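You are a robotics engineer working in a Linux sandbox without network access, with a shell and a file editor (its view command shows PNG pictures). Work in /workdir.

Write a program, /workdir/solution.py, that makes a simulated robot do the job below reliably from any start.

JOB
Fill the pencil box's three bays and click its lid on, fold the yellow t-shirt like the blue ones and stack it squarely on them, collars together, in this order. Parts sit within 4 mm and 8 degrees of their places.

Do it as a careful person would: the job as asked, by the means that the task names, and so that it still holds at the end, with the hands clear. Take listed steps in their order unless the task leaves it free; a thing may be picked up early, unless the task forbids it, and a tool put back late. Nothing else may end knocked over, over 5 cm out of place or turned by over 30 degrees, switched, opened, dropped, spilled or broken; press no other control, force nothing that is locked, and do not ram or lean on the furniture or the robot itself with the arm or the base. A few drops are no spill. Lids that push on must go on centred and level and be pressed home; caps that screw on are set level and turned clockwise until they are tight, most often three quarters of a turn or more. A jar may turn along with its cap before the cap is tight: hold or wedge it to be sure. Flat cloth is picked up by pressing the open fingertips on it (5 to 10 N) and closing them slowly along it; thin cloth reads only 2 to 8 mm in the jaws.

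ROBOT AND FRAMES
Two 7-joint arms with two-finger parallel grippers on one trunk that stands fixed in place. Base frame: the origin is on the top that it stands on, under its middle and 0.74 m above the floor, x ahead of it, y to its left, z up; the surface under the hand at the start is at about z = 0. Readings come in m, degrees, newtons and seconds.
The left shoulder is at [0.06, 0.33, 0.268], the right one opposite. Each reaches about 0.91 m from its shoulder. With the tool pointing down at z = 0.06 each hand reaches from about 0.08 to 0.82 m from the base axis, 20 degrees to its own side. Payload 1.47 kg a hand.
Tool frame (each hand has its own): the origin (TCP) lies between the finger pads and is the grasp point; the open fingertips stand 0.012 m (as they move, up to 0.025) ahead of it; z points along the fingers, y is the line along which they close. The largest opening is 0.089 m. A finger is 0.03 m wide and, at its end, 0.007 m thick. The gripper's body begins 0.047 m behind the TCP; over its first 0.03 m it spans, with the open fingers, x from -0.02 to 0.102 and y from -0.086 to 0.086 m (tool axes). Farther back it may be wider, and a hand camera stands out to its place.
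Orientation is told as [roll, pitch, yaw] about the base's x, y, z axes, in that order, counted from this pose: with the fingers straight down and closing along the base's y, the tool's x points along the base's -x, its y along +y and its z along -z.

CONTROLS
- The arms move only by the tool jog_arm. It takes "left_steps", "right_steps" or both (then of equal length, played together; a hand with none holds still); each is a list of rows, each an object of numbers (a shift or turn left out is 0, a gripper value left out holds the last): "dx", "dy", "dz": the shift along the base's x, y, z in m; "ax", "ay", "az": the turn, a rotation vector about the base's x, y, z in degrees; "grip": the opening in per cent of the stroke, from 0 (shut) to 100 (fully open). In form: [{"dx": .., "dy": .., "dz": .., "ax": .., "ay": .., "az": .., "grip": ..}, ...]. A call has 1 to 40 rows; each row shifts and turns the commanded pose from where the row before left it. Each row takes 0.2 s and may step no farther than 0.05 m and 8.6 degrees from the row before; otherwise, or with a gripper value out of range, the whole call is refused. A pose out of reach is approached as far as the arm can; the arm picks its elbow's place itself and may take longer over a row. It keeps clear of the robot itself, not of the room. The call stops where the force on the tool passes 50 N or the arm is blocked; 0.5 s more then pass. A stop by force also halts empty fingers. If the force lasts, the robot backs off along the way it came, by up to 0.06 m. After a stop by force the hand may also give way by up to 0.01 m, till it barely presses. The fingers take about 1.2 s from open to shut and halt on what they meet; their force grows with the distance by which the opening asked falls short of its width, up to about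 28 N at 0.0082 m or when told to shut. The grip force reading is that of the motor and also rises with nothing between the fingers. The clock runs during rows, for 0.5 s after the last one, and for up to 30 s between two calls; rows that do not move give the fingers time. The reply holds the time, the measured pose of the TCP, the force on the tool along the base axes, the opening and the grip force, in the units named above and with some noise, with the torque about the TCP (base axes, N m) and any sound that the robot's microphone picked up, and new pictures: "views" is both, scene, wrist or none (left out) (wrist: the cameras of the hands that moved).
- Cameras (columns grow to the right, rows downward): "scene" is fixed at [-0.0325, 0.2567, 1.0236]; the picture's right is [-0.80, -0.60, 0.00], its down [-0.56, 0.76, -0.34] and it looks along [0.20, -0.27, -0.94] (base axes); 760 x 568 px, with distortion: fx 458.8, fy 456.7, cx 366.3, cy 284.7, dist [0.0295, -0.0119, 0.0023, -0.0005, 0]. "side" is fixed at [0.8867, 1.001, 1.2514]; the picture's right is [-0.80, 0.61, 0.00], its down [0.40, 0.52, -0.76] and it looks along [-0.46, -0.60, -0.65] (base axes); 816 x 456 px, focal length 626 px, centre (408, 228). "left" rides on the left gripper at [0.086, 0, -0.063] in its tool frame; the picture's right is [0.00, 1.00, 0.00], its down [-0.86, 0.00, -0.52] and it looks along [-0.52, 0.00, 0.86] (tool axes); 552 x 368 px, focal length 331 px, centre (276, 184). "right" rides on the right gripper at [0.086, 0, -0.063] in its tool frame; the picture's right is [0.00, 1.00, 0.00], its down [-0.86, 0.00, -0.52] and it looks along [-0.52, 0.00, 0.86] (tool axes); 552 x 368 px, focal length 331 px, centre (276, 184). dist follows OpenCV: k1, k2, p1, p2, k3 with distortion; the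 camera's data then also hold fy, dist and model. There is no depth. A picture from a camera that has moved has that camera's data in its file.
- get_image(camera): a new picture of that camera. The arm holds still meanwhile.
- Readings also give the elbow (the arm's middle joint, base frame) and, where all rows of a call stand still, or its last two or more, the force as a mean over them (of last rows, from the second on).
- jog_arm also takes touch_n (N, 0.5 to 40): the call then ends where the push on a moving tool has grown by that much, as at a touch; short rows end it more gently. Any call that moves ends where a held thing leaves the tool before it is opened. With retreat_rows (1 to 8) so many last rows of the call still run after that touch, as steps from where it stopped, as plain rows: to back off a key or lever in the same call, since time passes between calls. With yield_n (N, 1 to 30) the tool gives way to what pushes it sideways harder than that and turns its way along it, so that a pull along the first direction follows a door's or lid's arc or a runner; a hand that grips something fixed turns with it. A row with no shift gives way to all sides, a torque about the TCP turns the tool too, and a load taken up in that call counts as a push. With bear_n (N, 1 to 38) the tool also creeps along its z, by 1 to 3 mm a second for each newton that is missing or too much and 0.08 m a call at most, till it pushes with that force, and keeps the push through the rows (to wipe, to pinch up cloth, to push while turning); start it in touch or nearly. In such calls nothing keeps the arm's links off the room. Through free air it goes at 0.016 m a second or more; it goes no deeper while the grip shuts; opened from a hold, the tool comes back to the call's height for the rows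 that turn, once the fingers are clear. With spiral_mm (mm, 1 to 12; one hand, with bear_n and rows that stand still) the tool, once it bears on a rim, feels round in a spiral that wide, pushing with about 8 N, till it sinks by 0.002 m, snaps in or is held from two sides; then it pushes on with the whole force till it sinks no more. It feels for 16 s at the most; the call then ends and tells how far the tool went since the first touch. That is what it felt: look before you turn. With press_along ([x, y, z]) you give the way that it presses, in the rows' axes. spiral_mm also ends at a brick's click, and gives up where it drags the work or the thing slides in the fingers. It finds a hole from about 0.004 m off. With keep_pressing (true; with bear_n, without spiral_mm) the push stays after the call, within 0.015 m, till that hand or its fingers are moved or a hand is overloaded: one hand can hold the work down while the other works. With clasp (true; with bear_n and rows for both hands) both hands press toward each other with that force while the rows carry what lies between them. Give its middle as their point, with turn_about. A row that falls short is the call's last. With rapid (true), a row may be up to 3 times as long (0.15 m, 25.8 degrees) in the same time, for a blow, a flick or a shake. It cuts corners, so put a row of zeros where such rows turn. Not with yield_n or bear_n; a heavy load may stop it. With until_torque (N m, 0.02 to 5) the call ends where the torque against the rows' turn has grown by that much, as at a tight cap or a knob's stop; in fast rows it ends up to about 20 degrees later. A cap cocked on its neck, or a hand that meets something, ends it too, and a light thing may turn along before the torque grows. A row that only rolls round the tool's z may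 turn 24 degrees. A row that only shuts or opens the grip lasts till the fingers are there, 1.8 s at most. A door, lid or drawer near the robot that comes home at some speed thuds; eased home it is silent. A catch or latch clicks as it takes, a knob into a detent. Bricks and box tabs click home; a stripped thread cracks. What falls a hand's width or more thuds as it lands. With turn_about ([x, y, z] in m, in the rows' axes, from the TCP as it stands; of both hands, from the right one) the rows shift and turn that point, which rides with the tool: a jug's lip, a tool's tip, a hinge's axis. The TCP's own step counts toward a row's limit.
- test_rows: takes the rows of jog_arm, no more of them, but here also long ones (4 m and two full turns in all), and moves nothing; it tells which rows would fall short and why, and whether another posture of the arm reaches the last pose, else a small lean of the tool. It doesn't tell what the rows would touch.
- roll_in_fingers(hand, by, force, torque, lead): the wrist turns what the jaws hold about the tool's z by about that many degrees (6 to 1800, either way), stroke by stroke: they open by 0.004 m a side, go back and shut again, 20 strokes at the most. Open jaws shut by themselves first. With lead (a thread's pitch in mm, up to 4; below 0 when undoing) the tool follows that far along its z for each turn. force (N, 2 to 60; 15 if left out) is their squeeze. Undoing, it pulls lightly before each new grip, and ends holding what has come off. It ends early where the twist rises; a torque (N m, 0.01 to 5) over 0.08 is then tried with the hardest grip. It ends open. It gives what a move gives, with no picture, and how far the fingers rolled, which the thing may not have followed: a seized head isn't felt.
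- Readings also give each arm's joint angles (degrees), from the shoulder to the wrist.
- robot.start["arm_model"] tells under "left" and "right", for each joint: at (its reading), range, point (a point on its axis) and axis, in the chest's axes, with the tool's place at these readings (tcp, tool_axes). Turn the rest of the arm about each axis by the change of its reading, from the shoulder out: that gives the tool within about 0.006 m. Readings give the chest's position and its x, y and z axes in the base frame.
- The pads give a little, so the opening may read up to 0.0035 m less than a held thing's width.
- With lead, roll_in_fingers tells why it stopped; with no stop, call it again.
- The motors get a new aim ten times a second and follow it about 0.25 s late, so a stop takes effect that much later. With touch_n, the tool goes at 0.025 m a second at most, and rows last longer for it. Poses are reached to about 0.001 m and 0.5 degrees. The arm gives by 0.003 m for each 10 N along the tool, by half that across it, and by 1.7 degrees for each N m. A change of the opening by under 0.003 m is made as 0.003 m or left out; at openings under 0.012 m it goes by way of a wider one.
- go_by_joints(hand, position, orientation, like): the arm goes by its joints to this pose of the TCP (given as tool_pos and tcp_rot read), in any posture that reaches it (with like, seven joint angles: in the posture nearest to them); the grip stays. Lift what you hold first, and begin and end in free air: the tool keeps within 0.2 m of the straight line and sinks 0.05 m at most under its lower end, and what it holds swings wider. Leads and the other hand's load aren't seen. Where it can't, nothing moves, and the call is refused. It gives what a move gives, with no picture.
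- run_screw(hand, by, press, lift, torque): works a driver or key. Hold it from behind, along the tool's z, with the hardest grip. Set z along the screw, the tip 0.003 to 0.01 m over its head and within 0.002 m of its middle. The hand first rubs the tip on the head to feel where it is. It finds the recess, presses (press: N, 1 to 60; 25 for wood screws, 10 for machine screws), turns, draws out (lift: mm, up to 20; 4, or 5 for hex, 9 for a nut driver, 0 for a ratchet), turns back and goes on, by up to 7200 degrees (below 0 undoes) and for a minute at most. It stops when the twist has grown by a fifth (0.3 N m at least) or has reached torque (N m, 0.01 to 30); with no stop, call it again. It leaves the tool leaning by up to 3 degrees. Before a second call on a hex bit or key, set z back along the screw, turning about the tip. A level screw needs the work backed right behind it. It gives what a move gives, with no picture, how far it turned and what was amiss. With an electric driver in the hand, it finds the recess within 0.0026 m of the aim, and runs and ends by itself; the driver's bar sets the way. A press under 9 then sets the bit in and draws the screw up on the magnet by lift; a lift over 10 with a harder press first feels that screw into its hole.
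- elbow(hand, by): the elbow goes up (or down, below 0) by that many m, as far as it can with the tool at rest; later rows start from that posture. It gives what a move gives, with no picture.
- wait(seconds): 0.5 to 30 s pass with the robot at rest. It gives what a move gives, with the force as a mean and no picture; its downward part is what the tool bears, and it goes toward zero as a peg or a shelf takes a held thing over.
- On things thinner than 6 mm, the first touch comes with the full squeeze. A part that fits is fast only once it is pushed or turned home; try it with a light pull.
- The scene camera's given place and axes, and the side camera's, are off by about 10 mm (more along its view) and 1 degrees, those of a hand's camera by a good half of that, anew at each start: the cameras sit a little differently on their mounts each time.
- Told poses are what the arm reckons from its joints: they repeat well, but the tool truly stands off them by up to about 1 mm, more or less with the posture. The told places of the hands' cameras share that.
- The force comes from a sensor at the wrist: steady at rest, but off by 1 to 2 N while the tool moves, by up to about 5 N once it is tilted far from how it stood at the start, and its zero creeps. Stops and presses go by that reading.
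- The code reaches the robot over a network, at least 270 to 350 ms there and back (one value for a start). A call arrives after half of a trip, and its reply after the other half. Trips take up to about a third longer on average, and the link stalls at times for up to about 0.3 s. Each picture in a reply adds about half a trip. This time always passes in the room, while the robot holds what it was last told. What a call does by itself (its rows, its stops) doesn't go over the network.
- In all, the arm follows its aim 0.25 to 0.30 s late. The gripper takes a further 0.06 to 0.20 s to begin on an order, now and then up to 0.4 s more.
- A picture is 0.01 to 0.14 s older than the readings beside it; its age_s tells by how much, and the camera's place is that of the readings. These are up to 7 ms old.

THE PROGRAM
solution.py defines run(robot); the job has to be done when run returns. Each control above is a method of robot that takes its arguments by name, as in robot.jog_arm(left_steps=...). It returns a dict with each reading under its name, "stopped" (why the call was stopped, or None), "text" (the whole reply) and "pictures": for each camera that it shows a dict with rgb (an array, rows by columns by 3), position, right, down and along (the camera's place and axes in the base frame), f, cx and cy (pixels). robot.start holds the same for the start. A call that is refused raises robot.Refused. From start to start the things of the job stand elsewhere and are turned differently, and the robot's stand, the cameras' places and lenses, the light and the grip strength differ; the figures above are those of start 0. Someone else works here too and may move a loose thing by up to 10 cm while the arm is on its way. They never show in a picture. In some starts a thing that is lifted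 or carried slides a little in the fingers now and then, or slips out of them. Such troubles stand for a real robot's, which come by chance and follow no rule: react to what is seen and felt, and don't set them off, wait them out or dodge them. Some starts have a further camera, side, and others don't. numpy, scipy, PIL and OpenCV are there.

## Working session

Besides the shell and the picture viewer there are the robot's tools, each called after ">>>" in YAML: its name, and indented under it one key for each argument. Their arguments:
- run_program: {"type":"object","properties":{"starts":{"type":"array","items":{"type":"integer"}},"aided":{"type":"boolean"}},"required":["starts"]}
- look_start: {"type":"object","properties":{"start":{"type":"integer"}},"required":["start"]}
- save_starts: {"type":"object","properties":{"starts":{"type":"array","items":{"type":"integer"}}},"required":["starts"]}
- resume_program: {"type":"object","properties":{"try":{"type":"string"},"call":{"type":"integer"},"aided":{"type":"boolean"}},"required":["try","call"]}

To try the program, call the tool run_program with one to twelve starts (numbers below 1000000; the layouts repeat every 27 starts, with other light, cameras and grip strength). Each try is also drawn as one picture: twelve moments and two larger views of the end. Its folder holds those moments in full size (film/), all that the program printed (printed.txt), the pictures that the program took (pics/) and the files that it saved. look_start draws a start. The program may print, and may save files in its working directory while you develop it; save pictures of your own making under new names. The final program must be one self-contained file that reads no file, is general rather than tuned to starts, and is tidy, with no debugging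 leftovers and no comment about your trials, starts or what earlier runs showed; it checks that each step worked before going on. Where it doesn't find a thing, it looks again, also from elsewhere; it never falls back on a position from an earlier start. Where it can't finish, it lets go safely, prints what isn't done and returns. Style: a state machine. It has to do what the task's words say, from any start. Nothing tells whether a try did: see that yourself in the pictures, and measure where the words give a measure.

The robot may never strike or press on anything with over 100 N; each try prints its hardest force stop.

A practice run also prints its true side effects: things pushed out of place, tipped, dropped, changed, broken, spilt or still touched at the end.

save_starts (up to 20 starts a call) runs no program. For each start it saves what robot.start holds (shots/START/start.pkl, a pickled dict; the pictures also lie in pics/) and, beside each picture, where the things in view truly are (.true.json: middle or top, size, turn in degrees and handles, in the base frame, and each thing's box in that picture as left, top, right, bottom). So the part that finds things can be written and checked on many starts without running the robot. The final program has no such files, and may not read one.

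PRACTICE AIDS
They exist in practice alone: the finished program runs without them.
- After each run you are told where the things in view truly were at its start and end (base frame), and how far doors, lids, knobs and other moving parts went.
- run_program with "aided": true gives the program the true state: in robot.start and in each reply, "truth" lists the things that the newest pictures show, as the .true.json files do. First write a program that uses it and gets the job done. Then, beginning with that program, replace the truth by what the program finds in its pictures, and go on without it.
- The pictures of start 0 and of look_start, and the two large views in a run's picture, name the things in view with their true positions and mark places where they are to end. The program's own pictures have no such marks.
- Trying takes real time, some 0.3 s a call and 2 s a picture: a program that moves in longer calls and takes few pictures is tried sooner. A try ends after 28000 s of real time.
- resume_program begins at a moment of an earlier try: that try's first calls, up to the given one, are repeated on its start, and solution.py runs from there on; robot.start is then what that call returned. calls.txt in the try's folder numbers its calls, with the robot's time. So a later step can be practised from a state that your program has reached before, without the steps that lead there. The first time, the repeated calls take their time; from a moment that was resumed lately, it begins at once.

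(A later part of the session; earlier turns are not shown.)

```bash
cd /workdir && cat src/40_desk.py exp/p1.py exp/dev.py
```

```text
# ---------------------------------------------------------------- filling and closing the pencil box

def holding_pose(item, xy, side, lean, bottom):
    """The tool's pose when it holds an item by the middle, with the item's underside at the height bottom."""
    drawn_back = np.interp(item.span, [0.035, 0.05, 0.065, 0.089], [-0.001, 0.001, 0.004, 0.011])
    return tip_pose(at_height(xy, bottom + item.grip_height - drawn_back), side, (heading(side) * lean).T)


class Desk:
    """Knows where the school things lie, and moves them."""
    HOVER = 0.075

    def __init__(self, rig, bench, board):
        self.rig, self.bench, self.board = rig, bench, board
        self.box = None
        self.places = {}
        self.hands = []

    def ground(self, xy):
        if self.box and (np.abs(self.box.into(xy)) < BOX_HALF).all():
            return FLOOR_HEIGHT
        return BOARD_HEIGHT if np.abs(self.board.into(xy)).max() < BOARD_SIZE / 2 else 0.0

    # looking

    def note(self, view, within=0.45):
        """Remember all that a wide picture shows, and give the names."""
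        found = {item.name: locate(view, item, self.board.xy, within, self.ground) for item in ITEMS + [LID]}
        found = {name: place for name, place in found.items() if place}
        self.places.update(found)
        box = find_box(view, self.board.xy, 0.34) if "dist" not in view.picture else None
        self.box = box or self.box
        return list(found) + ["box"] * bool(box)

    def search(self, name):
        """Look over the bench from one place after another till the thing shows."""
        for offset in ((0, -0.05), (0, -0.18), (0, 0.16), (-0.16, 0), (0.18, -0.05), (0.3, 0.2)):
            try:
                if name in self.note(look(self.rig, ring(self.board.out(offset), 0.2), 0.45)):
                    return
            except Refusal:
                continue
        if name not in self.note(self.rig.picture("scene"), 0.8):
            raise Setback("the %s is nowhere to be seen" % name)

    def calibrate(self, hand):
        """Find how the hand's camera sits. Only hands for which that works out handle the school things."""
        views, radial = [], angle_of(self.box.xy - self.rig.arms[hand].shoulder[:2])
        for distance, slant, side in ((0.34, 0, -1.6), (0.25, 0.3, -0.5), (0.25, -0.3, 0.6), (0.2, 0, 1.6)):
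            try:
                views.append(look(self.rig, box_outline(self.box), distance, [hand],
                                  slant=heading(radial + np.pi / 2) * slant, side=radial + np.pi + side))
            except Refusal:
                continue
        self.rig.mountings[hand], agreeing = find_mounting(views or [self.rig.picture(hand)], self.box.xy)
        if agreeing >= 3:
            self.hands.append(hand)

    def close_look(self, hand, item):
        for attempt in range(2):
            old = self.places[item.name]
            view = look(self.rig, at_height(item.footprint(old), item.height), 0.17 + 0.3 * item.length, [hand])
            place = locate(view, item, old.xy, 0.13, self.ground)
            if not place:
                self.search(item.name)
                continue
            self.places[item.name] = place
            if np.linalg.norm(place.xy - old.xy) < 0.025:
                return place
        raise Setback("no clear view of the %s" % item.name)

    def look_at_box(self, hand):
        for attempt in range(3):
            old = self.box
            view = look(self.rig, box_outline(old), 0.2, [hand])
            box = find_box(view, old.xy, 0.04)
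            if not box:
                self.search("box")
                continue
            self.box = box
            if np.linalg.norm(box.xy - old.xy) < 0.025:
                return view
        raise Setback("no clear view of the pencil box")

    # planning

    def plan_move(self, hand, item, target):
        """A way to take an item from where it lies to a place. The tags hold the camera's side and the tool's lean."""
        source = self.places[item.name]
        flips, leans = (g.ravel() for g in np.meshgrid([0, np.pi], np.linspace(-1, 1, 7) * item.most_lean))
        sides = source.angle + item.turn + flips
        spots = source.xy - (heading(sides) * leans).T * 0.1
        first = (*holding_pose(item, spots, sides, leans, self.HOVER), 12 * np.abs(leans), np.column_stack([sides, leans]))

        def beside_target(pose, tag):
            turned, across = (g.ravel() for g in np.meshgrid(target.angle + item.turn + np.array([0, np.pi]), [0.085, -0.085]))
            spots = target.out(np.column_stack([0 * across, across]))
            return (*holding_pose(item, spots, turned, tag[1], self.HOVER), 0.1 * np.abs(wrap(turned - tag[0])),
                    np.column_stack([turned, np.full(4, tag[1])]))

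        def over(place, bottom, back=0.0):
            return lambda pose, tag: (*holding_pose(item, place.xy - heading(tag[0]) * tag[1] * back, tag[:1], tag[1], bottom),
                                      np.zeros(1), tag[None])

        stages = [over(source, 0.0), over(source, self.HOVER, 0.1), beside_target,
                  over(target, 0.04), over(target, 0.005), over(target, self.HOVER)]
        self.rig.cargo = item.length / 2
        plan = self.rig.plan(hand, first, stages)
        if not plan or plan.cost > 2.5:
            plan = self.rig.plan(hand, first, stages, width=40, wild=60) or plan
        self.rig.cargo = 0.0
        return plan

    def best_hand(self, item, target):
        plans = [plan for hand in self.hands if (plan := self.plan_move(hand, item, target))]
        return min(plans, key=lambda plan: plan.cost).hand if plans else None

    def free_places(self, item):
        """Bare, level places for an item, nearest to the box first."""
        spots = grid_points(Place(self.box.xy, self.bench.angle), 0.4, 0.025).reshape(-1, 2)
        along, back = self.bench.into(spots).T
        room = [along, back, BENCH[2, 1] - back, np.linalg.norm(np.maximum(np.abs(self.board.into(spots)) - BOARD_SIZE / 2, 0), axis=1)]
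        others = [(LID, self.box)] + [(other, self.places[other.name]) for other in ITEMS + [LID]
                                      if other.name != item.name and other.name in self.places]
        room += [segment_distance(spots, *place.out([(-other.length / 2, 0), (other.length / 2, 0)])) - other.width / 2
                 for other, place in others]
        room += [segment_distance(at_height(spots, 0.05), a, b) - radius - 0.06
                 for a, b, radius in self.rig.posts() + list(self.rig.heaps.values())]
        spots = spots[np.min(room, 0) > item.length / 2 + 0.02]
        spots = spots[np.argsort(np.linalg.norm(spots - self.box.xy, axis=1))]
        return [Place(spot, self.box.angle) for spot in spots[:60:5]]

    # handling

    def feel_down(self, hand, depth, force=3.0, step=0.0015):
        """Lower the hand till it touches. Gives how far it sank before the touch."""
        height = self.rig.pose(hand)[0][2]
        self.rig.shift(hand, -UP * depth, step, touch_n=force)
        return height - self.rig.pose(hand)[0][2]

    def feel_top(self, hand, highest):
        """The height of what lies under the shut fingertips; they come back up afterwards."""
        rig, start = self.rig, self.rig.pose(hand)
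        rig.grip(hand, 0.0)
        rig.shift(hand, UP * (highest + 0.003 - tip_height(rig.pose(hand))))
        self.feel_down(hand, highest - 0.008)
        top = tip_height(rig.pose(hand))
        rig.follow(hand, [start])
        return top

    def lies_level(self, item):
        place = self.places[item.name]
        grounds = [self.ground(point) for point in outline_points(item.footprint(place), 0.005)[0]]
        return FLOOR_HEIGHT not in grounds and max(grounds) == self.ground(place.xy)

    def check_held(self, hand, item):
        if not -0.005 < self.rig.width(hand) - item.span < 0.0035:
            raise Setback("the %s is not properly in the fingers" % item.name)

    def pick(self, plan, item, level):
        rig, hand, place = self.rig, plan.hand, self.places[item.name]
        rig.stand_clear(other_hand(hand), plan.postures)
        rig.travel(plan)
        rig.settle_on(hand, plan.poses[0])
        again = locate(rig.picture(hand), item, place.xy, 0.13, self.ground)
        audit(rig, "hover", item, again, place)
        if not again or np.linalg.norm(again.xy - place.xy) > (0.004 if level else 0.012):
            raise Setback("the %s is no longer where it was" % item.name)
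        bottom = self.ground(place.xy) if level else max(self.feel_top(hand, item.height + 0.03) - item.height - 0.002, 0)
        rig.grip(hand, item.span + (0.008 if level else 0.012))
        drop = item.height - item.grip_height + 0.012
        above = plan.poses[1][0] + UP * (bottom + drop), plan.poses[1][1]
        rig.settle_on(hand, above)
        if self.feel_down(hand, drop, 4.0, 0.003) < drop - (0.002 if level else 0.004):
            raise Setback("something is in the way of the fingers at the %s" % item.name)
        rig.jog({hand: [grip_row(item.span - 0.001), grip_row(0.0), {}]})
        self.check_held(hand, item)
        rig.follow(hand, [above, plan.poses[2]], 0.02)
        unhindered(rig.follow(hand, [plan.poses[3]], 0.035))
        self.check_held(hand, item)

    def lay_aside(self, item, level):
        """Put an item on a bare place, from which it can be taken squarely."""
        for item, target in product([item, *item.awkward_grips()], self.free_places(item)):
            hand = self.best_hand(item, target)
            if hand:
                break
        else:
            raise Setback("no hand can take the %s" % item.name)
        self.close_look(hand, item)
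        plan = self.plan_move(hand, item, target)
        if not plan:
            raise Setback("no way to move the %s" % item.name)
        self.pick(plan, item, level)
        self.rig.follow(hand, [plan.poses[4]])
        self.feel_down(hand, 0.046, 3.0, 0.002)
        self.places[item.name] = target
        self.let_go(plan, item)

    def let_go(self, plan, item):
        self.rig.jog({plan.hand: [{"dz": 0.0007}, grip_row(item.span + 0.006), {}]})
        self.rig.follow(plan.hand, [plan.poses[-1]], 0.02)

    def lower_into_box(self, plan, item):
        """Lower the held item past the box's rims, feeling round a little where it catches on them."""
        rig, hand, planned = self.rig, plan.hand, bay_of(item, self.box)
        rig.settle_on(hand, plan.poses[3])
        box, shares = fit_box(rig.picture(hand), self.box)
        audit(rig, "aim", None, box, self.box, shares)
        if np.sort(shares)[-4] < 0.6 or not same_place(box, self.box, 0.004, 2):
            return False
        position, axes = plan.poses[5]
        position = position + UP * (RIM_HEIGHT + 0.003 - 0.005)
        rig.follow(hand, [plan.poses[4]])
        if item is LID:
            rig.settle_on(hand, (position + UP * 0.012, axes))
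            if self.feel_down(hand, 0.012) < 0.0105:
                return False
        for offset in ((0, 0), (1.6, 0), (-1.6, 0), (0, 1.2), (0, -1.2), (3.4, 0), (-3.4, 0)):
            rig.settle_on(hand, (position + at_height(planned.out(np.array(offset) / 1000) - planned.xy, 0.0), axes))
            if offset == (0, 0):
                audit(rig, "over", item, hand, self.box)
            self.check_held(hand, item)
            if self.feel_down(hand, 0.0135, 3.0, 0.001) > 0.0052:
                return True
            rig.shift(hand, UP * (position[2] - rig.pose(hand)[0][2]))
        return False

    def put_on_box(self, item):
        """Take an item to its place in or on the box and let go of it there. Gives the hand."""
        hand = self.best_hand(item, bay_of(item, self.box))
        if hand:
            self.look_at_box(hand)
            self.close_look(hand, item)
        if not hand or not self.lies_level(item):
            self.lay_aside(item, self.lies_level(item))
            return None
        plan = self.plan_move(hand, item, bay_of(item, self.box))
        if not plan:
            raise Setback("no way to move the %s" % item.name)
        self.pick(plan, item, True)
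        if not self.lower_into_box(plan, item):
            self.rig.follow(hand, [plan.poses[k] for k in (6, 3, 2)])
            raise Setback("the %s did not go into its place" % item.name)
        self.places[item.name] = bay_of(item, self.box)
        self.let_go(plan, item)
        return hand

    def press(self, hand, top, force):
        """Press with shut fingertips on what lies under them. Gives the height it ends at and whether it clicked."""
        rig, start = self.rig, self.rig.pose(hand)
        rig.grip(hand, 0.0)
        rig.shift(hand, UP * (top + 0.014 - tip_height(rig.pose(hand))))
        self.feel_down(hand, 0.02, 3.0, 0.002)
        heard = rig.now["text"] + rig.jog({hand: [{}] * 10}, bear_n=force, press_along=[0, 0, -1])["text"]
        rig.shift(hand, UP * (top + 0.008 - tip_height(rig.pose(hand))))
        self.feel_down(hand, 0.014, 2.0, 0.001)
        height = tip_height(rig.pose(hand))
        rig.follow(hand, [start])
        return height, "click" in heard

    def misplaced(self):
        """The items that a look from above doesn't show in their bays."""
        view = self.look_at_box(self.hands[0])
        places = {item: locate(view, item, self.box.xy, 0.1, self.ground) for item in ITEMS}
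        self.places.update({item.name: place for item, place in places.items() if place})
        for item, place in places.items():
            audit(self.rig, "in", item, place, bay_of(item, self.box))
        return [item for item, place in places.items() if not (place and same_place(place, bay_of(item, self.box), 0.0035, 7))]
@guarded
def run(robot):
    rig=Rig(robot); scene=View(robot.start['pictures']['scene'])
    board=find_board(scene); bench=find_bench([scene],Place(board.out((-0.2,-0.27)),board.angle))
    u,v=heading(bench.angle),heading(bench.angle+np.pi/2)
    rig.walls=[(u,u@bench.out((-0.165,0))),(-v,-v@bench.out((0,0.8))),(-u,-u@bench.out((1.33,0)))]
    c=scene.blobs('shirt',0.03,step=0.004)[0].mean(0); rig.heaps['shirt']=(at_height(c,0),at_height(c,0.03),0.09)
    for h in HANDS: rig.mountings[h]=fit_fingers([View(robot.start['pictures'][h])])[0]
    desk=Desk(rig,bench,board); log(desk.note(scene))
    view=look(rig,ring(board.out((0,-.05)),0.2),0.45)
    desk.board=find_board(view,board.xy) or board; log(board,desk.board,desk.note(view))
    if not desk.box: desk.search('box')
    for h in HANDS: desk.calibrate(h); log('MOUNT',h,(rig.mountings[h]*1e3).round(1),desk.hands)
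    for item in ITEMS+[LID]:
        if item is LID: log('MISPLACED',[i.name for i in desk.misplaced()])
        for attempt in range(3):
            try:
                if item.name not in desk.places: desk.search(item.name)
                hand=desk.put_on_box(item)
                if hand:
                    log('TOP',item.name,hand,desk.press(hand,0.029,30) if item is LID else desk.feel_top(hand,item.height+0.016)); break
                log('ASIDE',item.name)
            except Setback as e:
                log('SETBACK',e)
                for h in HANDS:
                    if 0.005<rig.width(h) and rig.now[h+'_grasp_force']>8:
                        desk.feel_down(h,tip_height(rig.pose(h)),3,0.004); rig.grip(h,rig.width(h)+0.008)
                    if tip_height(rig.pose(h))<0.08: rig.shift(h,UP*(0.085-tip_height(rig.pose(h))))
    look(rig,box_outline(desk.box),0.2,slant=heading(desk.box.angle-np.pi/2)*0.8)

import time, pickle, os, sys, builtins
_T0=time.time()
_LOG=sys.stdout if 'START' in os.environ else open('log.txt','w',buffering=1)
def log(*a): builtins.print(*a,file=_LOG)
START=int(os.environ['START']) if 'START' in os.environ else int(os.getcwd().split('start')[-1].split('_')[0])
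if 'View' not in globals():
    class View:
        def __init__(s,p): s.p=p
_call=Rig.call
_n=[0]
def _logged(self,control,**a):
    t=time.time(); _n[0]+=1
    try: r=_call(self,control,**a)
    except Setback as e:
        log('  #%d'%_n[0],e); raise
    hs=[h for h in HANDS if a.get('hand')==h or h+'_steps' in a]
    log('  #%d %s real %.1f (%.0f) t=%s'%(_n[0],control,time.time()-t,time.time()-_T0,r.get('time_s')),(r.get('stopped') or '')[:90],*[(h[0],r[h+'_tool_pos'],r[h+'_wrist_force'],r[h+'_gripper_width']) for h in hs if h+'_tool_pos' in r],*[(k,r[k]) for k in r if 'sound' in k or 'heard' in k or 'short' in k],'CLICK'*('click' in r['text']),'THUD'*('thud' in r['text']))
    if 'START' not in os.environ:
        with open('calls.pkl','ab') as f: pickle.dump((control,a,{k:v for k,v in r.items() if k!='pictures'}),f)
    return r
Rig.call=_logged
def setup(robot):
    if 'arm_model' not in robot.start:
        log('no arm model'); robot.start['arm_model']=pickle.load(open('/workdir/shots/0/start.pkl','rb'))['arm_model']
    rig=Rig(robot)
    sys.path.insert(0,'/workdir/tools'); import cam
    th=cam.truth(START%27)
    lid=th['pencil box lid']; a=np.radians(lid['yaw'])
    table=Place(Place(lid['centre'],a).out((0,-0.05)),a)
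    u,v=heading(a),heading(a+np.pi/2)
    rig.walls=[(u,u@table.out((-0.37,0))),(-v,-v@table.out((0,0.54)))]
    return rig,table,th
def shirt(rig):
    for t in rig.now.get('truth',[]):
        if t['name']=='yellow t-shirt':
            log('    shirt',{k:t[k] for k in t if k not in('name','corners','box')}); return t

NAMES={'eraser':'school eraser','glue stick':'small glue stick','highlighter':'flat highlighter','lid':'pencil box lid'}
def tplace(rig,name):
    for t in rig.now.get('truth',[]):
        if t['name']==name: return Place(t['centre'],np.radians(t['yaw'])),t
    return None,None
def diff(a,b):
    return a and b and (b.into(a.xy)*1e3).round(1).tolist()+[round(float(np.degrees(wrap(a.angle-b.angle,np.pi))),1)]
def audit(rig,what,item,a,b,*more):
    if what=='over':
        if 'truth' not in rig.now: return
        rig.picture(a); T,t=tplace(rig,NAMES[item.name]); B=tplace(rig,'pencil box')[0] or getattr(audit,'box',None)
        log('AUDIT over',item.name,diff(T,B and bay_of(item,B)),t and (t['tilt'],t['foot_top_z'])); return
    T,t=tplace(rig,NAMES[item.name] if item else 'pencil box')
    if not item and T: audit.box=T
    log('AUDIT',what,item and item.name,'new',diff(a,T),'old',diff(b,T),'new-old',diff(a,b),t and t['foot_top_z'],*[np.round(m,1).tolist() for m in more])
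def guarded(f):
    def run(robot):
        try: f(robot)
        except Exception:
            import traceback; log(traceback.format_exc())
    return run
```

```bash
cd /workdir && cat src/20_arm.py src/22_look.py src/25_stroke.py
```

```text
# ---------------------------------------------------------------- arms

# The robot's own mast, as capsules (from, to, radius).
MAST = [((0, 0, 0.0), (0, 0, 0.02), 0.056), ((-0.085, 0, 0.09), (0.05, 0, 0.085), 0.036),
        ((0, 0, 0.085), (-0.156, 0, 0.70), 0.02), ((-0.156, 0, 0.70), (-0.156, 0, 0.85), 0.022),
        ((-0.125, 0, 0.79), (-0.125, 0, 0.81), 0.06)]
# The gripper, as balls in its tool frame (x, y, z, radius); the first two are the fingertips.
GRIPPER = [(0, 0.02, 0.0, 0.02), (0, -0.02, 0.0, 0.02), (0, 0.04, -0.045, 0.028), (0, -0.04, -0.045, 0.028),
           (0, 0.055, -0.07, 0.028), (0, -0.055, -0.07, 0.028), (0, 0, -0.09, 0.05), (0, 0, -0.14, 0.05),
           (0.088, 0, -0.07, 0.024), (0.06, 0, -0.1, 0.018), (-0.05, 0, -0.11, 0.032)]
WIDE_OPEN = 0.0888


class Arm:
    """Kinematics of one arm; every method takes a batch of postures (radians)."""

    def __init__(self, model, chest):
        self.rest = np.radians(model["at"])
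        self.low, self.high = np.radians(model["range"]).T
        self.points = np.array(model["point"]) + chest
        self.axes = np.array([unit(a) for a in model["axis"]])
        self.skews = np.cross(np.eye(3)[None], self.axes[:, None])
        self.tcp = np.array(model["tcp"]) + chest
        self.tool = Rotation.from_matrix(np.array(model["tool_axes"]).T).as_matrix()
        self.shoulder = self.points[0]
        self.links, self.centres, self.radii = self._balls()

    def _balls(self):
        shoulder, _, upper, elbow, wrist, _, flange = self.points
        a = self.axes
        knuckle = wrist + a[4] * ((elbow - wrist) @ a[4])
        head = flange + a[6] * ((wrist - flange) @ a[6])
        balls = [(0, shoulder - UP * z, 0.058) for z in (0.07, 0.14, 0.21)] + [(0, shoulder - UP * 0.25, 0.07)]
        balls += [(1, shoulder + a[1] * s, 0.056) for s in (-0.03, 0.03, 0.065, -0.065)]
        balls += [(1, shoulder + (upper - shoulder) * f, r) for f, r in ((0.25, 0.085), (0.5, 0.06), (0.75, 0.058))]
        balls += [(2, elbow + a[3] * s, 0.052) for s in (-0.055, 0, 0.055)]
        balls += [(3, knuckle + (wrist - knuckle) * f, r)
                  for f, r in ((0.12, 0.075), (0.3, 0.055), (0.48, 0.048), (0.66, 0.048), (0.83, 0.05))]
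        balls += [(4, wrist + a[5] * s, 0.048) for s in (-0.04, 0.04)]
        balls += [(5, head, 0.05), (5, (head + flange) / 2, 0.048)]
        balls += [(6, self.tcp + self.tool @ b[:3], b[3]) for b in GRIPPER[::-1]]
        return tuple(np.array(column) for column in zip(*balls))

    def frames(self, q):
        change = (q - self.rest)[..., None, None]
        turns = np.eye(3) + np.sin(change) * self.skews + (1 - np.cos(change)) * (self.skews @ self.skews)
        shifts = self.points - np.einsum("njab,jb->nja", turns, self.points)
        for j in range(1, 7):
            shifts[:, j] = shifts[:, j - 1] + np.einsum("nab,nb->na", turns[:, j - 1], shifts[:, j])
            turns[:, j] = turns[:, j - 1] @ turns[:, j]
        return turns, shifts

    def pose(self, q):
        turns, shifts = self.frames(q)
        return turns[:, 6] @ self.tcp + shifts[:, 6], turns[:, 6] @ self.tool

    def balls(self, q):
        turns, shifts = self.frames(q)
        return np.einsum("nmab,mb->nma", turns[:, self.links], self.centres) + shifts[:, self.links]

    def solve(self, q, pose, rounds):
        """Least-motion steps toward a pose, as the robot takes them. Gives the postures and how far they miss."""
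        for remaining in range(rounds, -1, -1):
            turns, shifts = self.frames(q)
            tcp = turns[:, 6] @ self.tcp + shifts[:, 6]
            error = np.hstack([pose[0] - tcp, twist(turns[:, 6] @ self.tool, pose[1]) * 0.3])
            miss = np.linalg.norm(error, axis=1)
            if not remaining or miss.max() < 2e-4:
                break
            spin = np.einsum("njab,jb->nja", turns, self.axes)
            lever = tcp[:, None] - np.einsum("njab,jb->nja", turns, self.points) - shifts
            jac = np.concatenate([np.cross(spin, lever), spin * 0.3], 2)
            gram = jac.transpose(0, 2, 1) @ jac + 5e-5 * np.eye(6)
            step = (jac @ np.linalg.solve(gram, error[..., None]))[..., 0]
            step /= np.maximum(1, np.abs(step).max(1, keepdims=True) / 0.5)
            q = np.clip(q + step, self.low, self.high)
        return q, miss

    def spare(self, q):
        """Room to the nearest joint limit, or to a fully stretched elbow."""
        return np.minimum(np.minimum(q - self.low, self.high - q).min(-1), q[:, 3] - np.radians(30))

    def slouch(self, q):
        """How far the elbow hangs under the height at which the robot likes to keep it."""
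        turns, shifts = self.frames(q)
        return np.maximum(self.shoulder[2] + 0.22 - (turns[:, 2] @ self.points[3] + shifts[:, 2])[:, 2], 0)

    def postures(self, pose, near, wild=0):
        """Postures that reach a batch of poses, and which pose each one reaches; wild adds so many random guesses."""
        position, axes = pose
        sense = self.axes[0, 2]
        wrist = position - axes[:, :, 2] * 0.25 - self.shoulder
        aim = sense * np.arctan2(wrist[:, 1], wrist[:, 0])
        side = np.arctan2(axes[:, 1, 0] + axes[:, 0, 1], axes[:, 0, 0] - axes[:, 1, 1])
        stretch = np.linalg.norm(wrist, axis=1)
        guesses = np.tile(near, (12, len(position), 1))
        for guess, swing in zip(guesses, np.radians([0, 20, -20, 50, -50, 90, -90, 130, -130, 165, -165])):
            guess[:] = [0, 0, swing, 0, 0, 1.2, 0]
            guess[:, 0], guess[:, 6] = wrap(aim - swing), wrap(aim - sense * side)
            guess[:, 1], guess[:, 3] = (3 * stretch - 1.4) * np.cos(swing), 3.1 - 2.6 * stretch
        guesses = np.concatenate([guesses, np.random.default_rng(0).uniform(self.low, self.high, (wild, len(position), 7))])
        which = np.tile(np.arange(len(position)), len(guesses))
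        q = np.clip(guesses.reshape(-1, 7), self.low + 0.1, self.high - 0.1)
        q, miss = self.solve(q, (position[which], axes[which]), 25 if wild else 12)
        return q[miss < 0.001], which[miss < 0.001]


class Plan:
    """Poses for one hand, the postures to begin them in, and the postures that the arm passes through."""

    def __init__(self, hand, poses, postures, cost):
        self.hand, self.poses, self.postures, self.cost = hand, poses, postures, cost


class Rig:
    """Moves the two arms along ways that keep them off the room, the mast and each other."""
    GAP = 0.012
    LIMIT_GAP = 0.06
    CEILING = 0.92

    def __init__(self, robot):
        self.robot = robot
        self.now = dict(robot.start)
        chest = np.array(robot.start["chest position"])
        self.arms = {h: Arm(robot.start["arm_model"][h], chest) for h in HANDS}
        self.walls = []  # (inward normal, offset)
        self.heaps = {}  # capsules round things on the table that the arms pass over on their way
        self.cargo = 0.0  # how far a held thing stands out along the tool's x
        self.mountings = {}
        self.random = np.random.default_rng(0)

    # readings

    def call(self, control, **arguments):
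        try:
            reply = getattr(self.robot, control)(**arguments)
        except self.robot.Refused as refusal:
            raise Refusal("%s was refused: %s" % (control, refusal)) from None
        self.now.update(reply)
        return reply

    def joints(self, hand):
        return np.radians(self.now[hand + "_joint angles"])

    def pose(self, hand):
        turn = Rotation.from_euler("xyz", self.now[hand + "_tcp_rot"], degrees=True).as_matrix()
        return np.array(self.now[hand + "_tool_pos"]), turn @ np.diag([-1.0, 1.0, -1.0])

    def width(self, hand):
        return self.now[hand + "_gripper_width"]

    def force(self, hand):
        return np.array(self.now[hand + "_wrist_force"])

    def picture(self, camera):
        return View(self.call("get_image", camera=camera)["pictures"][camera], self.mountings.get(camera, np.zeros(6)))

    # planning

    def posts(self):
        """The mast and the arms' columns, as capsules."""
        return MAST + [(arm.shoulder * [1, 1, 0], arm.shoulder, 0.07) for arm in self.arms.values()]

    def clearance(self, hand, q, other):
        """The smallest gap round each posture, with the other arm in the posture `other` (None: ignore it)."""
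        arm = self.arms[hand]
        moving = arm.links > 0
        balls, radii = arm.balls(q)[:, moving], arm.radii[moving]
        gap = np.minimum(balls[..., 2] + 0.015, self.CEILING - balls[..., 2])
        gap[:, -2:] = 1.0
        for normal, offset in self.walls:
            gap = np.minimum(gap, balls[..., :2] @ normal - offset)
        neighbour = self.arms[other_hand(hand)].shoulder
        for a, b, radius in MAST + [(neighbour * [1, 1, 0], neighbour, 0.06), (neighbour, neighbour + UP * 0.04, 0.1)]:
            gap = np.minimum(gap, segment_distance(balls, a, b) - radius)
        outer = arm.links[moving] > 3
        own = segment_distance(balls[:, outer], arm.shoulder * [1, 1, 0], arm.shoulder) - 0.07
        gap[:, outer] = np.minimum(gap[:, outer], own)
        gap = (gap - radii).min(1)
        if self.cargo:
            tcp, axes = arm.pose(q)
            ends = tcp + axes[..., 2] * 0.02 + np.multiply.outer([self.cargo, -self.cargo], axes[..., 0])
            gap = np.min([gap] + [segment_distance(ends, a, b).min(0) - r + self.GAP for a, b, r in self.posts()], 0)
        return gap if other is None else np.minimum(gap, self.gap_between_arms(hand, q, other))

    def gap_between_arms(self, hand, q, other):
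        arm, neighbour = self.arms[hand], self.arms[other_hand(hand)]
        ours, theirs = arm.balls(q), neighbour.balls(other[None])[0]
        apart = (ours ** 2).sum(-1)[..., None] + (theirs ** 2).sum(-1) - 2 * ours @ theirs.T
        return (np.sqrt(np.maximum(apart, 0)) - neighbour.radii - arm.radii[:, None]).min((1, 2))

    def risk(self, hand, q, other):
        """A cost for postures near obstacles or joint limits; infinite where they are too near."""
        gap, spare = self.clearance(hand, q, other), self.arms[hand].spare(q)
        cost = 2000 * np.maximum(0.04 - gap, 0) ** 2 + 10 * np.maximum(0.25 - spare, 0) ** 2
        return np.where((gap < self.GAP) | (spare < self.LIMIT_GAP), np.inf, cost)

    def rehearse(self, hand, q, start, end, others):
        """Follow a batch of straight moves. Gives the last postures and the highest risk on the way."""
        arm = self.arms[hand]
        count = steps_between(start, end, 0.04, 0.3)
        q, worst = q.copy(), np.zeros(len(q))
        for k, pose in enumerate(between(start, end, count), 1):
            live = np.isfinite(worst)
            if not live.any():
                break
            after, miss = arm.solve(q[live], (pose[0][live], pose[1][live]), 3)
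            other = None if others[0] is None else others[0] + (others[1] - others[0]) * k / count
            risk = self.risk(hand, after, other)
            risk[(miss > 0.0015) | (np.abs(after - q[live]).max(1) > 0.7)] = np.inf
            worst[live], q[live] = np.maximum(worst[live], risk), after
        return q, worst

    def plan(self, hand, first, stages=(), others=None, width=10, wild=0):
        """Beam search through choices of poses.

        first is (positions, axes, costs, tags); each stage maps a pose and its tag to further choices of that form.
        others holds the other arm's posture for each pose. Gives None if no chain of choices can be followed."""
        others = others or [None] * (len(stages) + 1)
        q, which = self.arms[hand].postures(first[:2], self.joints(hand), wild)
        if not len(q):
            return None
        cost = (first[2][which] + self.risk(hand, q, others[0]) + 0.15 * np.abs(q[:, 4])
                + 0.04 * np.linalg.norm(q - self.joints(hand), axis=1) + 15 * self.arms[hand].slouch(q))
        beam = [(cost[k], [(first[0][which[k]], first[1][which[k]])], [q[k]], first[3][which[k]])
                for k in varied_best(cost, q, 3 * width)]
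        for index, stage in enumerate(stages):
            if not beam:
                break
            choices = [stage(poses[-1], tag) for _, poses, _, tag in beam]
            parent = np.repeat(np.arange(len(beam)), [len(c[0]) for c in choices])
            positions, axes, cost, tags = (np.concatenate(column) for column in zip(*choices))
            start = tuple(np.array([entry[1][-1][k] for entry in beam])[parent] for k in (0, 1))
            q, risk = self.rehearse(hand, np.array([entry[2][-1] for entry in beam])[parent], start,
                                    (positions, axes), others[index:index + 2])
            cost = cost + risk + np.array([entry[0] for entry in beam])[parent]
            beam = [(cost[k], beam[parent[k]][1] + [(positions[k], axes[k])], beam[parent[k]][2] + [q[k]], tags[k])
                    for k in varied_best(cost, q, width if len(cost) > len(beam) else len(beam))]
        return Plan(hand, beam[0][1], beam[0][2], beam[0][0]) if beam else None

    def headroom(self, hand, q, floor):
        """How far the moving parts stay over the floor height and off the heaps on the table."""
        arm = self.arms[hand]
        balls, radii = arm.balls(q)[:, arm.links > 1], arm.radii[arm.links > 1]
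        gap = balls[..., 2] - floor
        for a, b, radius in self.heaps.values():
            gap = np.minimum(gap, segment_distance(balls, a, b) - radius)
        return (gap - radii).min(1)

    def gaps(self, hand, q, floor):
        other = self.joints(other_hand(hand))
        return np.array([self.clearance(hand, q, other).min(), self.headroom(hand, q, floor).min()])

    def open_way(self, hand, a, b, floor, gap):
        return (self.gaps(hand, np.linspace(a, b, int(np.abs(b - a).max() / 0.04) + 2), floor) > gap).all()

    def joint_route(self, hand, goal, floor):
        """Postures to pass through on the way to the goal: straight if possible, else by two random trees."""
        arm, start = self.arms[hand], self.joints(hand)
        if self.gaps(hand, goal[None], floor)[0] < self.GAP / 2:
            raise Setback("the other arm is in the way of the %s one" % hand)
        gap = np.minimum([0.03, 0.01], self.gaps(hand, np.array([start, goal]), floor)) - 0.004
        if self.open_way(hand, start, goal, floor, gap):
            return [goal]
        trees = [([start], [-1]), ([goal], [-1])]
        for attempt in range(3000):
            aim = start + (goal - start) * self.random.random(7) + self.random.normal(0, 0.3 + attempt / 2000, 7)
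            aim = np.clip(aim, arm.low + 0.1, arm.high - 0.1)
            for side in (attempt % 2, 1 - attempt % 2):
                nodes, parents = trees[side]
                nearest = int(np.argmin(np.linalg.norm((np.array(nodes) - aim)[:, :6], axis=1)))
                if side == attempt % 2:
                    aim = nodes[nearest] + (aim - nodes[nearest]) / max(1, np.linalg.norm(aim - nodes[nearest]) / 0.8)
                if arm.slouch(aim[None])[0] > attempt / 10000 or not self.open_way(hand, nodes[nearest], aim, floor, gap):
                    break
                nodes.append(aim)
                parents.append(nearest)
            else:
                return self.shorten(hand, branch(*trees[0])[::-1] + branch(*trees[1])[1:], floor, gap)
        raise Setback("no free way for the %s arm" % hand)

    def shorten(self, hand, route, floor, gap):
        kept = [0]
        while kept[-1] < len(route) - 1:
            kept.append(next(k for k in range(len(route) - 1, kept[-1], -1)
                             if k == kept[-1] + 1 or self.open_way(hand, route[kept[-1]], route[k], floor, gap)))
        return [route[k] for k in kept[1:]]

    # moving

    def glide(self, hand, goal, floor):
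        """Follow the tool's track of a straight joint move in rows, if that is clear and ends near the goal posture."""
        arm, start = self.arms[hand], self.joints(hand)
        line = np.linspace(start, goal, int(np.abs(goal - start).max() / 0.1) + 2)
        poses, postures = list(zip(*arm.pose(line[1:]))), [start]
        for pose in poses:
            q, miss = arm.solve(postures[-1][None], pose, 4)
            if miss[0] > 0.002 or abs(q[0, 5]) < 0.15:
                return False
            postures.append(q[0])
        needed = np.minimum([0.03, 0.01], self.gaps(hand, line, floor)) - 0.005
        if np.abs(postures[-1] - goal).max() > 0.2 or (self.gaps(hand, np.array(postures), floor) < needed).any():
            return False
        unhindered(self.follow(hand, poses))
        return True

    def swing(self, hand, goal):
        """Go straight in joint space to the goal, or as far toward it as the robot accepts. Gives the posture aimed at."""
        arm, start = self.arms[hand], self.joints(hand)
        track, axes = arm.pose(np.linspace(start, goal, 12))
        if (segment_distance(track, track[0], track[-1]).max() < 0.17
                and track[:, 2].min() > min(track[0, 2], track[-1, 2]) - 0.04):
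            angles = Rotation.from_matrix(axes[-1] @ np.diag([-1.0, 1.0, -1.0])).as_euler("xyz", degrees=True)
            try:
                unhindered(self.call("go_by_joints", hand=hand, position=track[-1].tolist(),
                                     orientation=angles.tolist(), like=np.degrees(goal).tolist()))
                return goal
            except Refusal:
                if np.abs(goal - start).max() < 0.5:
                    unhindered(self.follow(hand, [(track[k], axes[k]) for k in (5, 11)]))
                    return goal
        return self.swing(hand, (start + goal) / 2)

    def can_follow(self, plan):
        """Whether the arm stands at the beginning of a plan in a posture that leads through it."""
        q = self.joints(plan.hand)[None]
        off = np.abs(q - plan.postures[0]).max()
        if off < 0.22:
            return True
        if np.linalg.norm(self.arms[plan.hand].pose(plan.postures[0][None])[0] - self.pose(plan.hand)[0]) > 0.015:
            return False
        for start, end in zip(plan.poses, plan.poses[1:]):
            q, risk = self.rehearse(plan.hand, q, *[(p[None], a[None]) for p, a in (start, end)], [None, None])
            if not np.isfinite(risk[0]):
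                return False
        return True

    def travel(self, plan, floor=0.06):
        """Bring the hand through free air to the beginning of a plan."""
        hand, route = plan.hand, []
        for _ in range(14):
            route = route or self.joint_route(hand, plan.postures[0], floor)
            aim = route[0]
            if not (self.arms[hand].slouch(aim[None])[0] > 0 and self.glide(hand, aim, floor)):
                aim = self.swing(hand, aim)
            if aim is route[0]:
                route.pop(0)
            if not route and self.can_follow(plan):
                return
            if np.abs(self.joints(hand) - aim).max() > 0.22:
                route = []
        raise Setback("the %s arm did not come into its posture" % hand)

    def stand_clear(self, hand, postures, sight=None):
        """If need be, take an arm away from these postures of the other arm, and out of a cone of sight.

        sight is (eye, target, radius at the target)."""
        arm = self.arms[hand]

        def room(q):
            gap = np.min([self.gap_between_arms(hand, q, posture) for posture in postures], 0)
            if sight is not None:
                eye, target, radius = sight
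                balls = arm.balls(q)[:, arm.links > 1]
                spread = radius * np.clip((eye[2] - balls[..., 2]) / eye[2], 0, 1)
                gap = np.minimum(gap, (segment_distance(balls, eye, target) - spread).min(1))
            return gap

        if room(self.joints(hand)[None])[0] > 0.05:
            return
        bearing, distance, height = (g.ravel() for g in np.meshgrid(np.radians(np.arange(0, 360, 20)),
                                                                    [0.22, 0.33, 0.45], [0.2, 0.35]))
        now = self.pose(hand)
        sides = bearing + angle_of(now[1][:, 0]) - angle_of(now[0] - arm.shoulder)
        spots = at_height(arm.shoulder[:2] + (heading(bearing) * distance).T, height)
        q, _ = arm.postures((spots, tool_axes(sides, np.zeros((len(sides), 2)))), self.joints(hand))
        cost = (self.risk(hand, q, self.joints(other_hand(hand))) + 100 * np.maximum(0.08 - room(q), 0)
                + 100 * np.maximum(-self.headroom(hand, q, 0.1), 0) + np.linalg.norm(q - self.joints(hand), axis=1)
                + 30 * arm.slouch(q))
        self.travel(Plan(hand, [], [q[np.argmin(cost)]], 0))

    def rows(self, ways, step=0.045, starts=None):
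        """Rows that take one or both hands through their poses in step with each other."""
        rows = {hand: [] for hand in ways}
        last = dict(starts or {hand: self.pose(hand) for hand in ways})
        for ends in zip(*ways.values()):
            count = max(steps_between(last[hand], end, step, np.radians(8.4)) for hand, end in zip(ways, ends))
            for hand, end in zip(ways, ends):
                row = np.r_[end[0] - last[hand][0], np.degrees(twist(last[hand][1], end[1]))] / count
                rows[hand] += [dict(zip(("dx", "dy", "dz", "ax", "ay", "az"), row.tolist())) for _ in range(count)]
                last[hand] = end
        return rows

    def jog(self, rows, most=40, **options):
        count = len(next(iter(rows.values())))
        for part in np.array_split(np.arange(count), np.ceil(count / most)):
            reply = self.call("jog_arm", **{h + "_steps": r[part[0]:part[-1] + 1] for h, r in rows.items()}, **options)
            if reply["stopped"]:
                break
        return reply

    def follow(self, hand, poses, step=0.045, opening=None, **options):
        rows = self.rows({hand: poses}, step)
        if opening is not None:
            rows[hand][0].update(grip_row(opening))
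        return self.jog(rows, **options)

    def shift(self, hand, offset, step=0.045, **options):
        position, axes = self.pose(hand)
        return self.follow(hand, [(position + offset, axes)], step, **options)

    def settle_on(self, hand, pose):
        """Go to a pose and take out what is left of the error."""
        for _ in range(3):
            unhindered(self.follow(hand, [pose]))
            position, axes = self.pose(hand)
            miss = np.linalg.norm(position - pose[0]) + 0.06 * np.linalg.norm(twist(axes, pose[1]))
            if miss < 0.0004:
                break
        if miss > 0.003:
            raise Setback("the %s hand does not reach its place" % hand)

    def grip(self, hand, opening):
        if abs(self.width(hand) - opening) > 0.003:
            self.jog({hand: [grip_row(opening)]})


def other_hand(hand):
    return HANDS[1 - HANDS.index(hand)]


def grip_row(opening):
    return {"grip": float(np.clip(opening / WIDE_OPEN * 100, 0, 100))}


def unhindered(reply):
    if reply["stopped"]:
        raise Setback(reply["stopped"])
    return reply


def varied_best(cost, q, count):
    """Indices of the cheapest postures, leaving out near copies of cheaper ones."""
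    kept = []
    for k in np.argsort(cost):
        if len(kept) == count or not np.isfinite(cost[k]):
            break
        if not kept or np.abs(q[kept] - q[k]).max(1).min() > 0.2 + 0.02 * len(kept):
            kept.append(k)
    return kept


def branch(nodes, parents):
    """The postures from the newest node of a tree back to its root."""
    route, index = [], len(nodes) - 1
    while index >= 0:
        route.append(nodes[index])
        index = parents[index]
    return route



# ---------------------------------------------------------------- looking

def ring(middle, radius, z=0.0):
    return at_height(middle + heading(np.radians(np.arange(0, 360, 45))).T * radius, z)


def hidden_share(eyes, points, posts):
    """For each eye, the share of the points that the mast or an arm's column hides."""
    steps = np.linspace(0.02, 0.9, 24)[:, None, None, None]
    probes = points[None] + (eyes[:, None] - points[None]) * steps
    return np.any([(segment_distance(probes, a, b) < radius).any(0) for a, b, radius in posts], 0).mean(1)


def plan_look(rig, hand, points, distance, slant=(0.0, 0.0), side=None):
    """A pose from which the hand's camera sees the points, near the wished distance, slant and camera side."""
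    middle = (points.min(0) + points.max(0)) / 2
    offsets = np.array([[0.0, 0.0]] + [heading(a) * size for size in (0.18, 0.4) for a in np.radians(np.arange(0, 360, 45))])
    ways = at_height(offsets + slant, 1.0)
    ways /= np.linalg.norm(ways, axis=1, keepdims=True)
    way_cost = 4 * (offsets ** 2).sum(1) + 10 * hidden_share(middle + ways * distance, points, rig.posts())
    way, scale, roll = (g.ravel() for g in np.meshgrid(np.arange(len(ways)), [1.0, 1.12, 0.9], np.radians(np.arange(0, 360, 30))))
    roll = roll + (side or 0.0)
    eyes = middle + ways[way] * distance * scale[:, None]
    axes = tool_axes(roll, -ways[way, :2]) @ turn3([0, np.radians(27), 0])
    local = np.einsum("nab,nka->nkb", axes @ CAMERA_AXES, points[None] - eyes[:, None])
    margin = picture_margin(local[..., :2] / local[..., 2:] * 331 + [276, 184])
    cost = way_cost[way] + 2 * np.abs(scale - 1) + np.maximum(12 - margin, 0).max(1) / 12
    if side is not None:
        cost += np.abs(wrap(roll - side))
    best = None
    for batch in np.split(np.argsort(cost), [40, 140, 320]):
        plan = rig.plan(hand, (eyes[batch] - axes[batch] @ CAMERA_PLACE, axes[batch], cost[batch], roll[batch]))
        best = plan if plan and not (best and best.cost < plan.cost) else best
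        if best and best.cost < cost[batch[-1]] + 1.0:
            break
    return best


def look(rig, points, distance, hands=HANDS, **wishes):
    """Take a picture of the points with the hand that sees them best."""
    points = np.asarray(points, float)
    plans = [plan for plan in (plan_look(rig, hand, points, distance, **wishes) for hand in hands) if plan]
    if not plans:
        raise Refusal("no hand can look there")
    plan = min(plans, key=lambda p: p.cost)
    position, axes = plan.poses[0]
    middle = (points.min(0) + points.max(0)) / 2
    sight = position + axes @ CAMERA_PLACE, middle, np.linalg.norm(points - middle, axis=1).max() + 0.03
    rig.stand_clear(other_hand(plan.hand), plan.postures, sight)
    rig.travel(plan)
    rig.jog({plan.hand: [grip_row(WIDE_OPEN)]})
    return rig.picture(plan.hand)

# ---------------------------------------------------------------- ways for a hand that works on cloth

TIP = 0.024  # how far nearly shut fingertips stand ahead of the TCP


def tip_pose(point, side, lean):
    """The pose that puts the lowest corner of the fingertips on a point."""
    axes = tool_axes(side, lean)
    corner = -0.013 * np.clip(axes[..., 2, 0] / 0.2, -1, 1)[..., None] * axes[..., 0]
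    return point - axes[..., 2] * TIP - corner, axes


def tip_height(pose):
    position, axes = pose
    return position[2] + axes[2, 2] * (TIP + 0.001) - 0.014 * abs(axes[2, 0])


def shifted(offset):
    return lambda pose, tag: ((pose[0] + offset)[None], pose[1][None], np.zeros(1), tag[None])


def carried(point, turn, wish, shoulder):
    """A stage that takes the fingertips to a point, turned since the pinch, leaning as wished or as reach demands."""
    outward = angle_of(point - shoulder)
    spread = [heading(outward + a) * np.radians(size) for size, angles in
              ((0, [0]), (20, [0, 1.3, -1.3, 2.5, -2.5]), (40, [0, 1.0, -1.0, np.pi]), (58, [0, 0.6, -0.6]), (75, [0]))
              for a in angles]

    def stage(pose, tag):
        leans = np.array(spread + [wish, tag[1:]])
        cost = ((leans - wish) ** 2).sum(1) * 0.6 + ((leans - tag[1:]) ** 2).sum(1) * 0.4
        sides = np.full(len(leans), tag[0])
        return (*tip_pose(point, sides + turn, leans), cost, np.column_stack([sides, leans]))
    return stage


class Stroke:
    """Pinch cloth at a point, with the pinched ridge along an angle, and carry it through waypoints.

    A waypoint is (point, turn since the pinch, wished lean); slack is how far the ridge may be turned from its angle."""

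    def __init__(self, point, ridge, waypoints, slack=0.3, opening=0.035):
        self.point, self.ridge, self.waypoints, self.slack, self.opening = point, ridge, waypoints, slack, opening

    def plan(self, rig, hand, others=None, hover=0.09):
        turn, flip, tilt = (g.ravel() for g in np.meshgrid(np.linspace(-1, 1, 3 + 2 * int(self.slack / 0.45)), [0, np.pi],
                                                           np.radians([0, 20, -20, 35, -35, 48, -48])))
        sides = self.ridge + turn * self.slack + flip
        leans = (heading(sides) * tilt).T
        first = (*tip_pose(at_height(self.point, hover), sides, leans), 0.6 * turn ** 2 + 2.0 * tilt ** 2,
                 np.column_stack([sides, leans]))
        stages = [shifted(-UP * hover), shifted(UP * 0.012)]
        stages += [carried(np.array(point), turn, np.array(wish), rig.arms[hand].shoulder)
                   for point, turn, wish in self.waypoints]
        return rig.plan(hand, first, stages + [shifted(UP * 0.07)], others)


def plan_pair(rig, strokes, hover=0.09):
    """Plans for two strokes made together, with the hands either way round."""
    best = None
    for first_hand in HANDS[::-1]:
        for one, two in (strokes, strokes[::-1]):
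            lead = one.plan(rig, first_hand, hover=hover)
            mate = lead and two.plan(rig, other_hand(first_hand), lead.postures, hover)
            if mate and (best is None or lead.cost + mate.cost < sum(p.cost for p in best)):
                best = [lead, mate]
        if best:
            break
    return best
```

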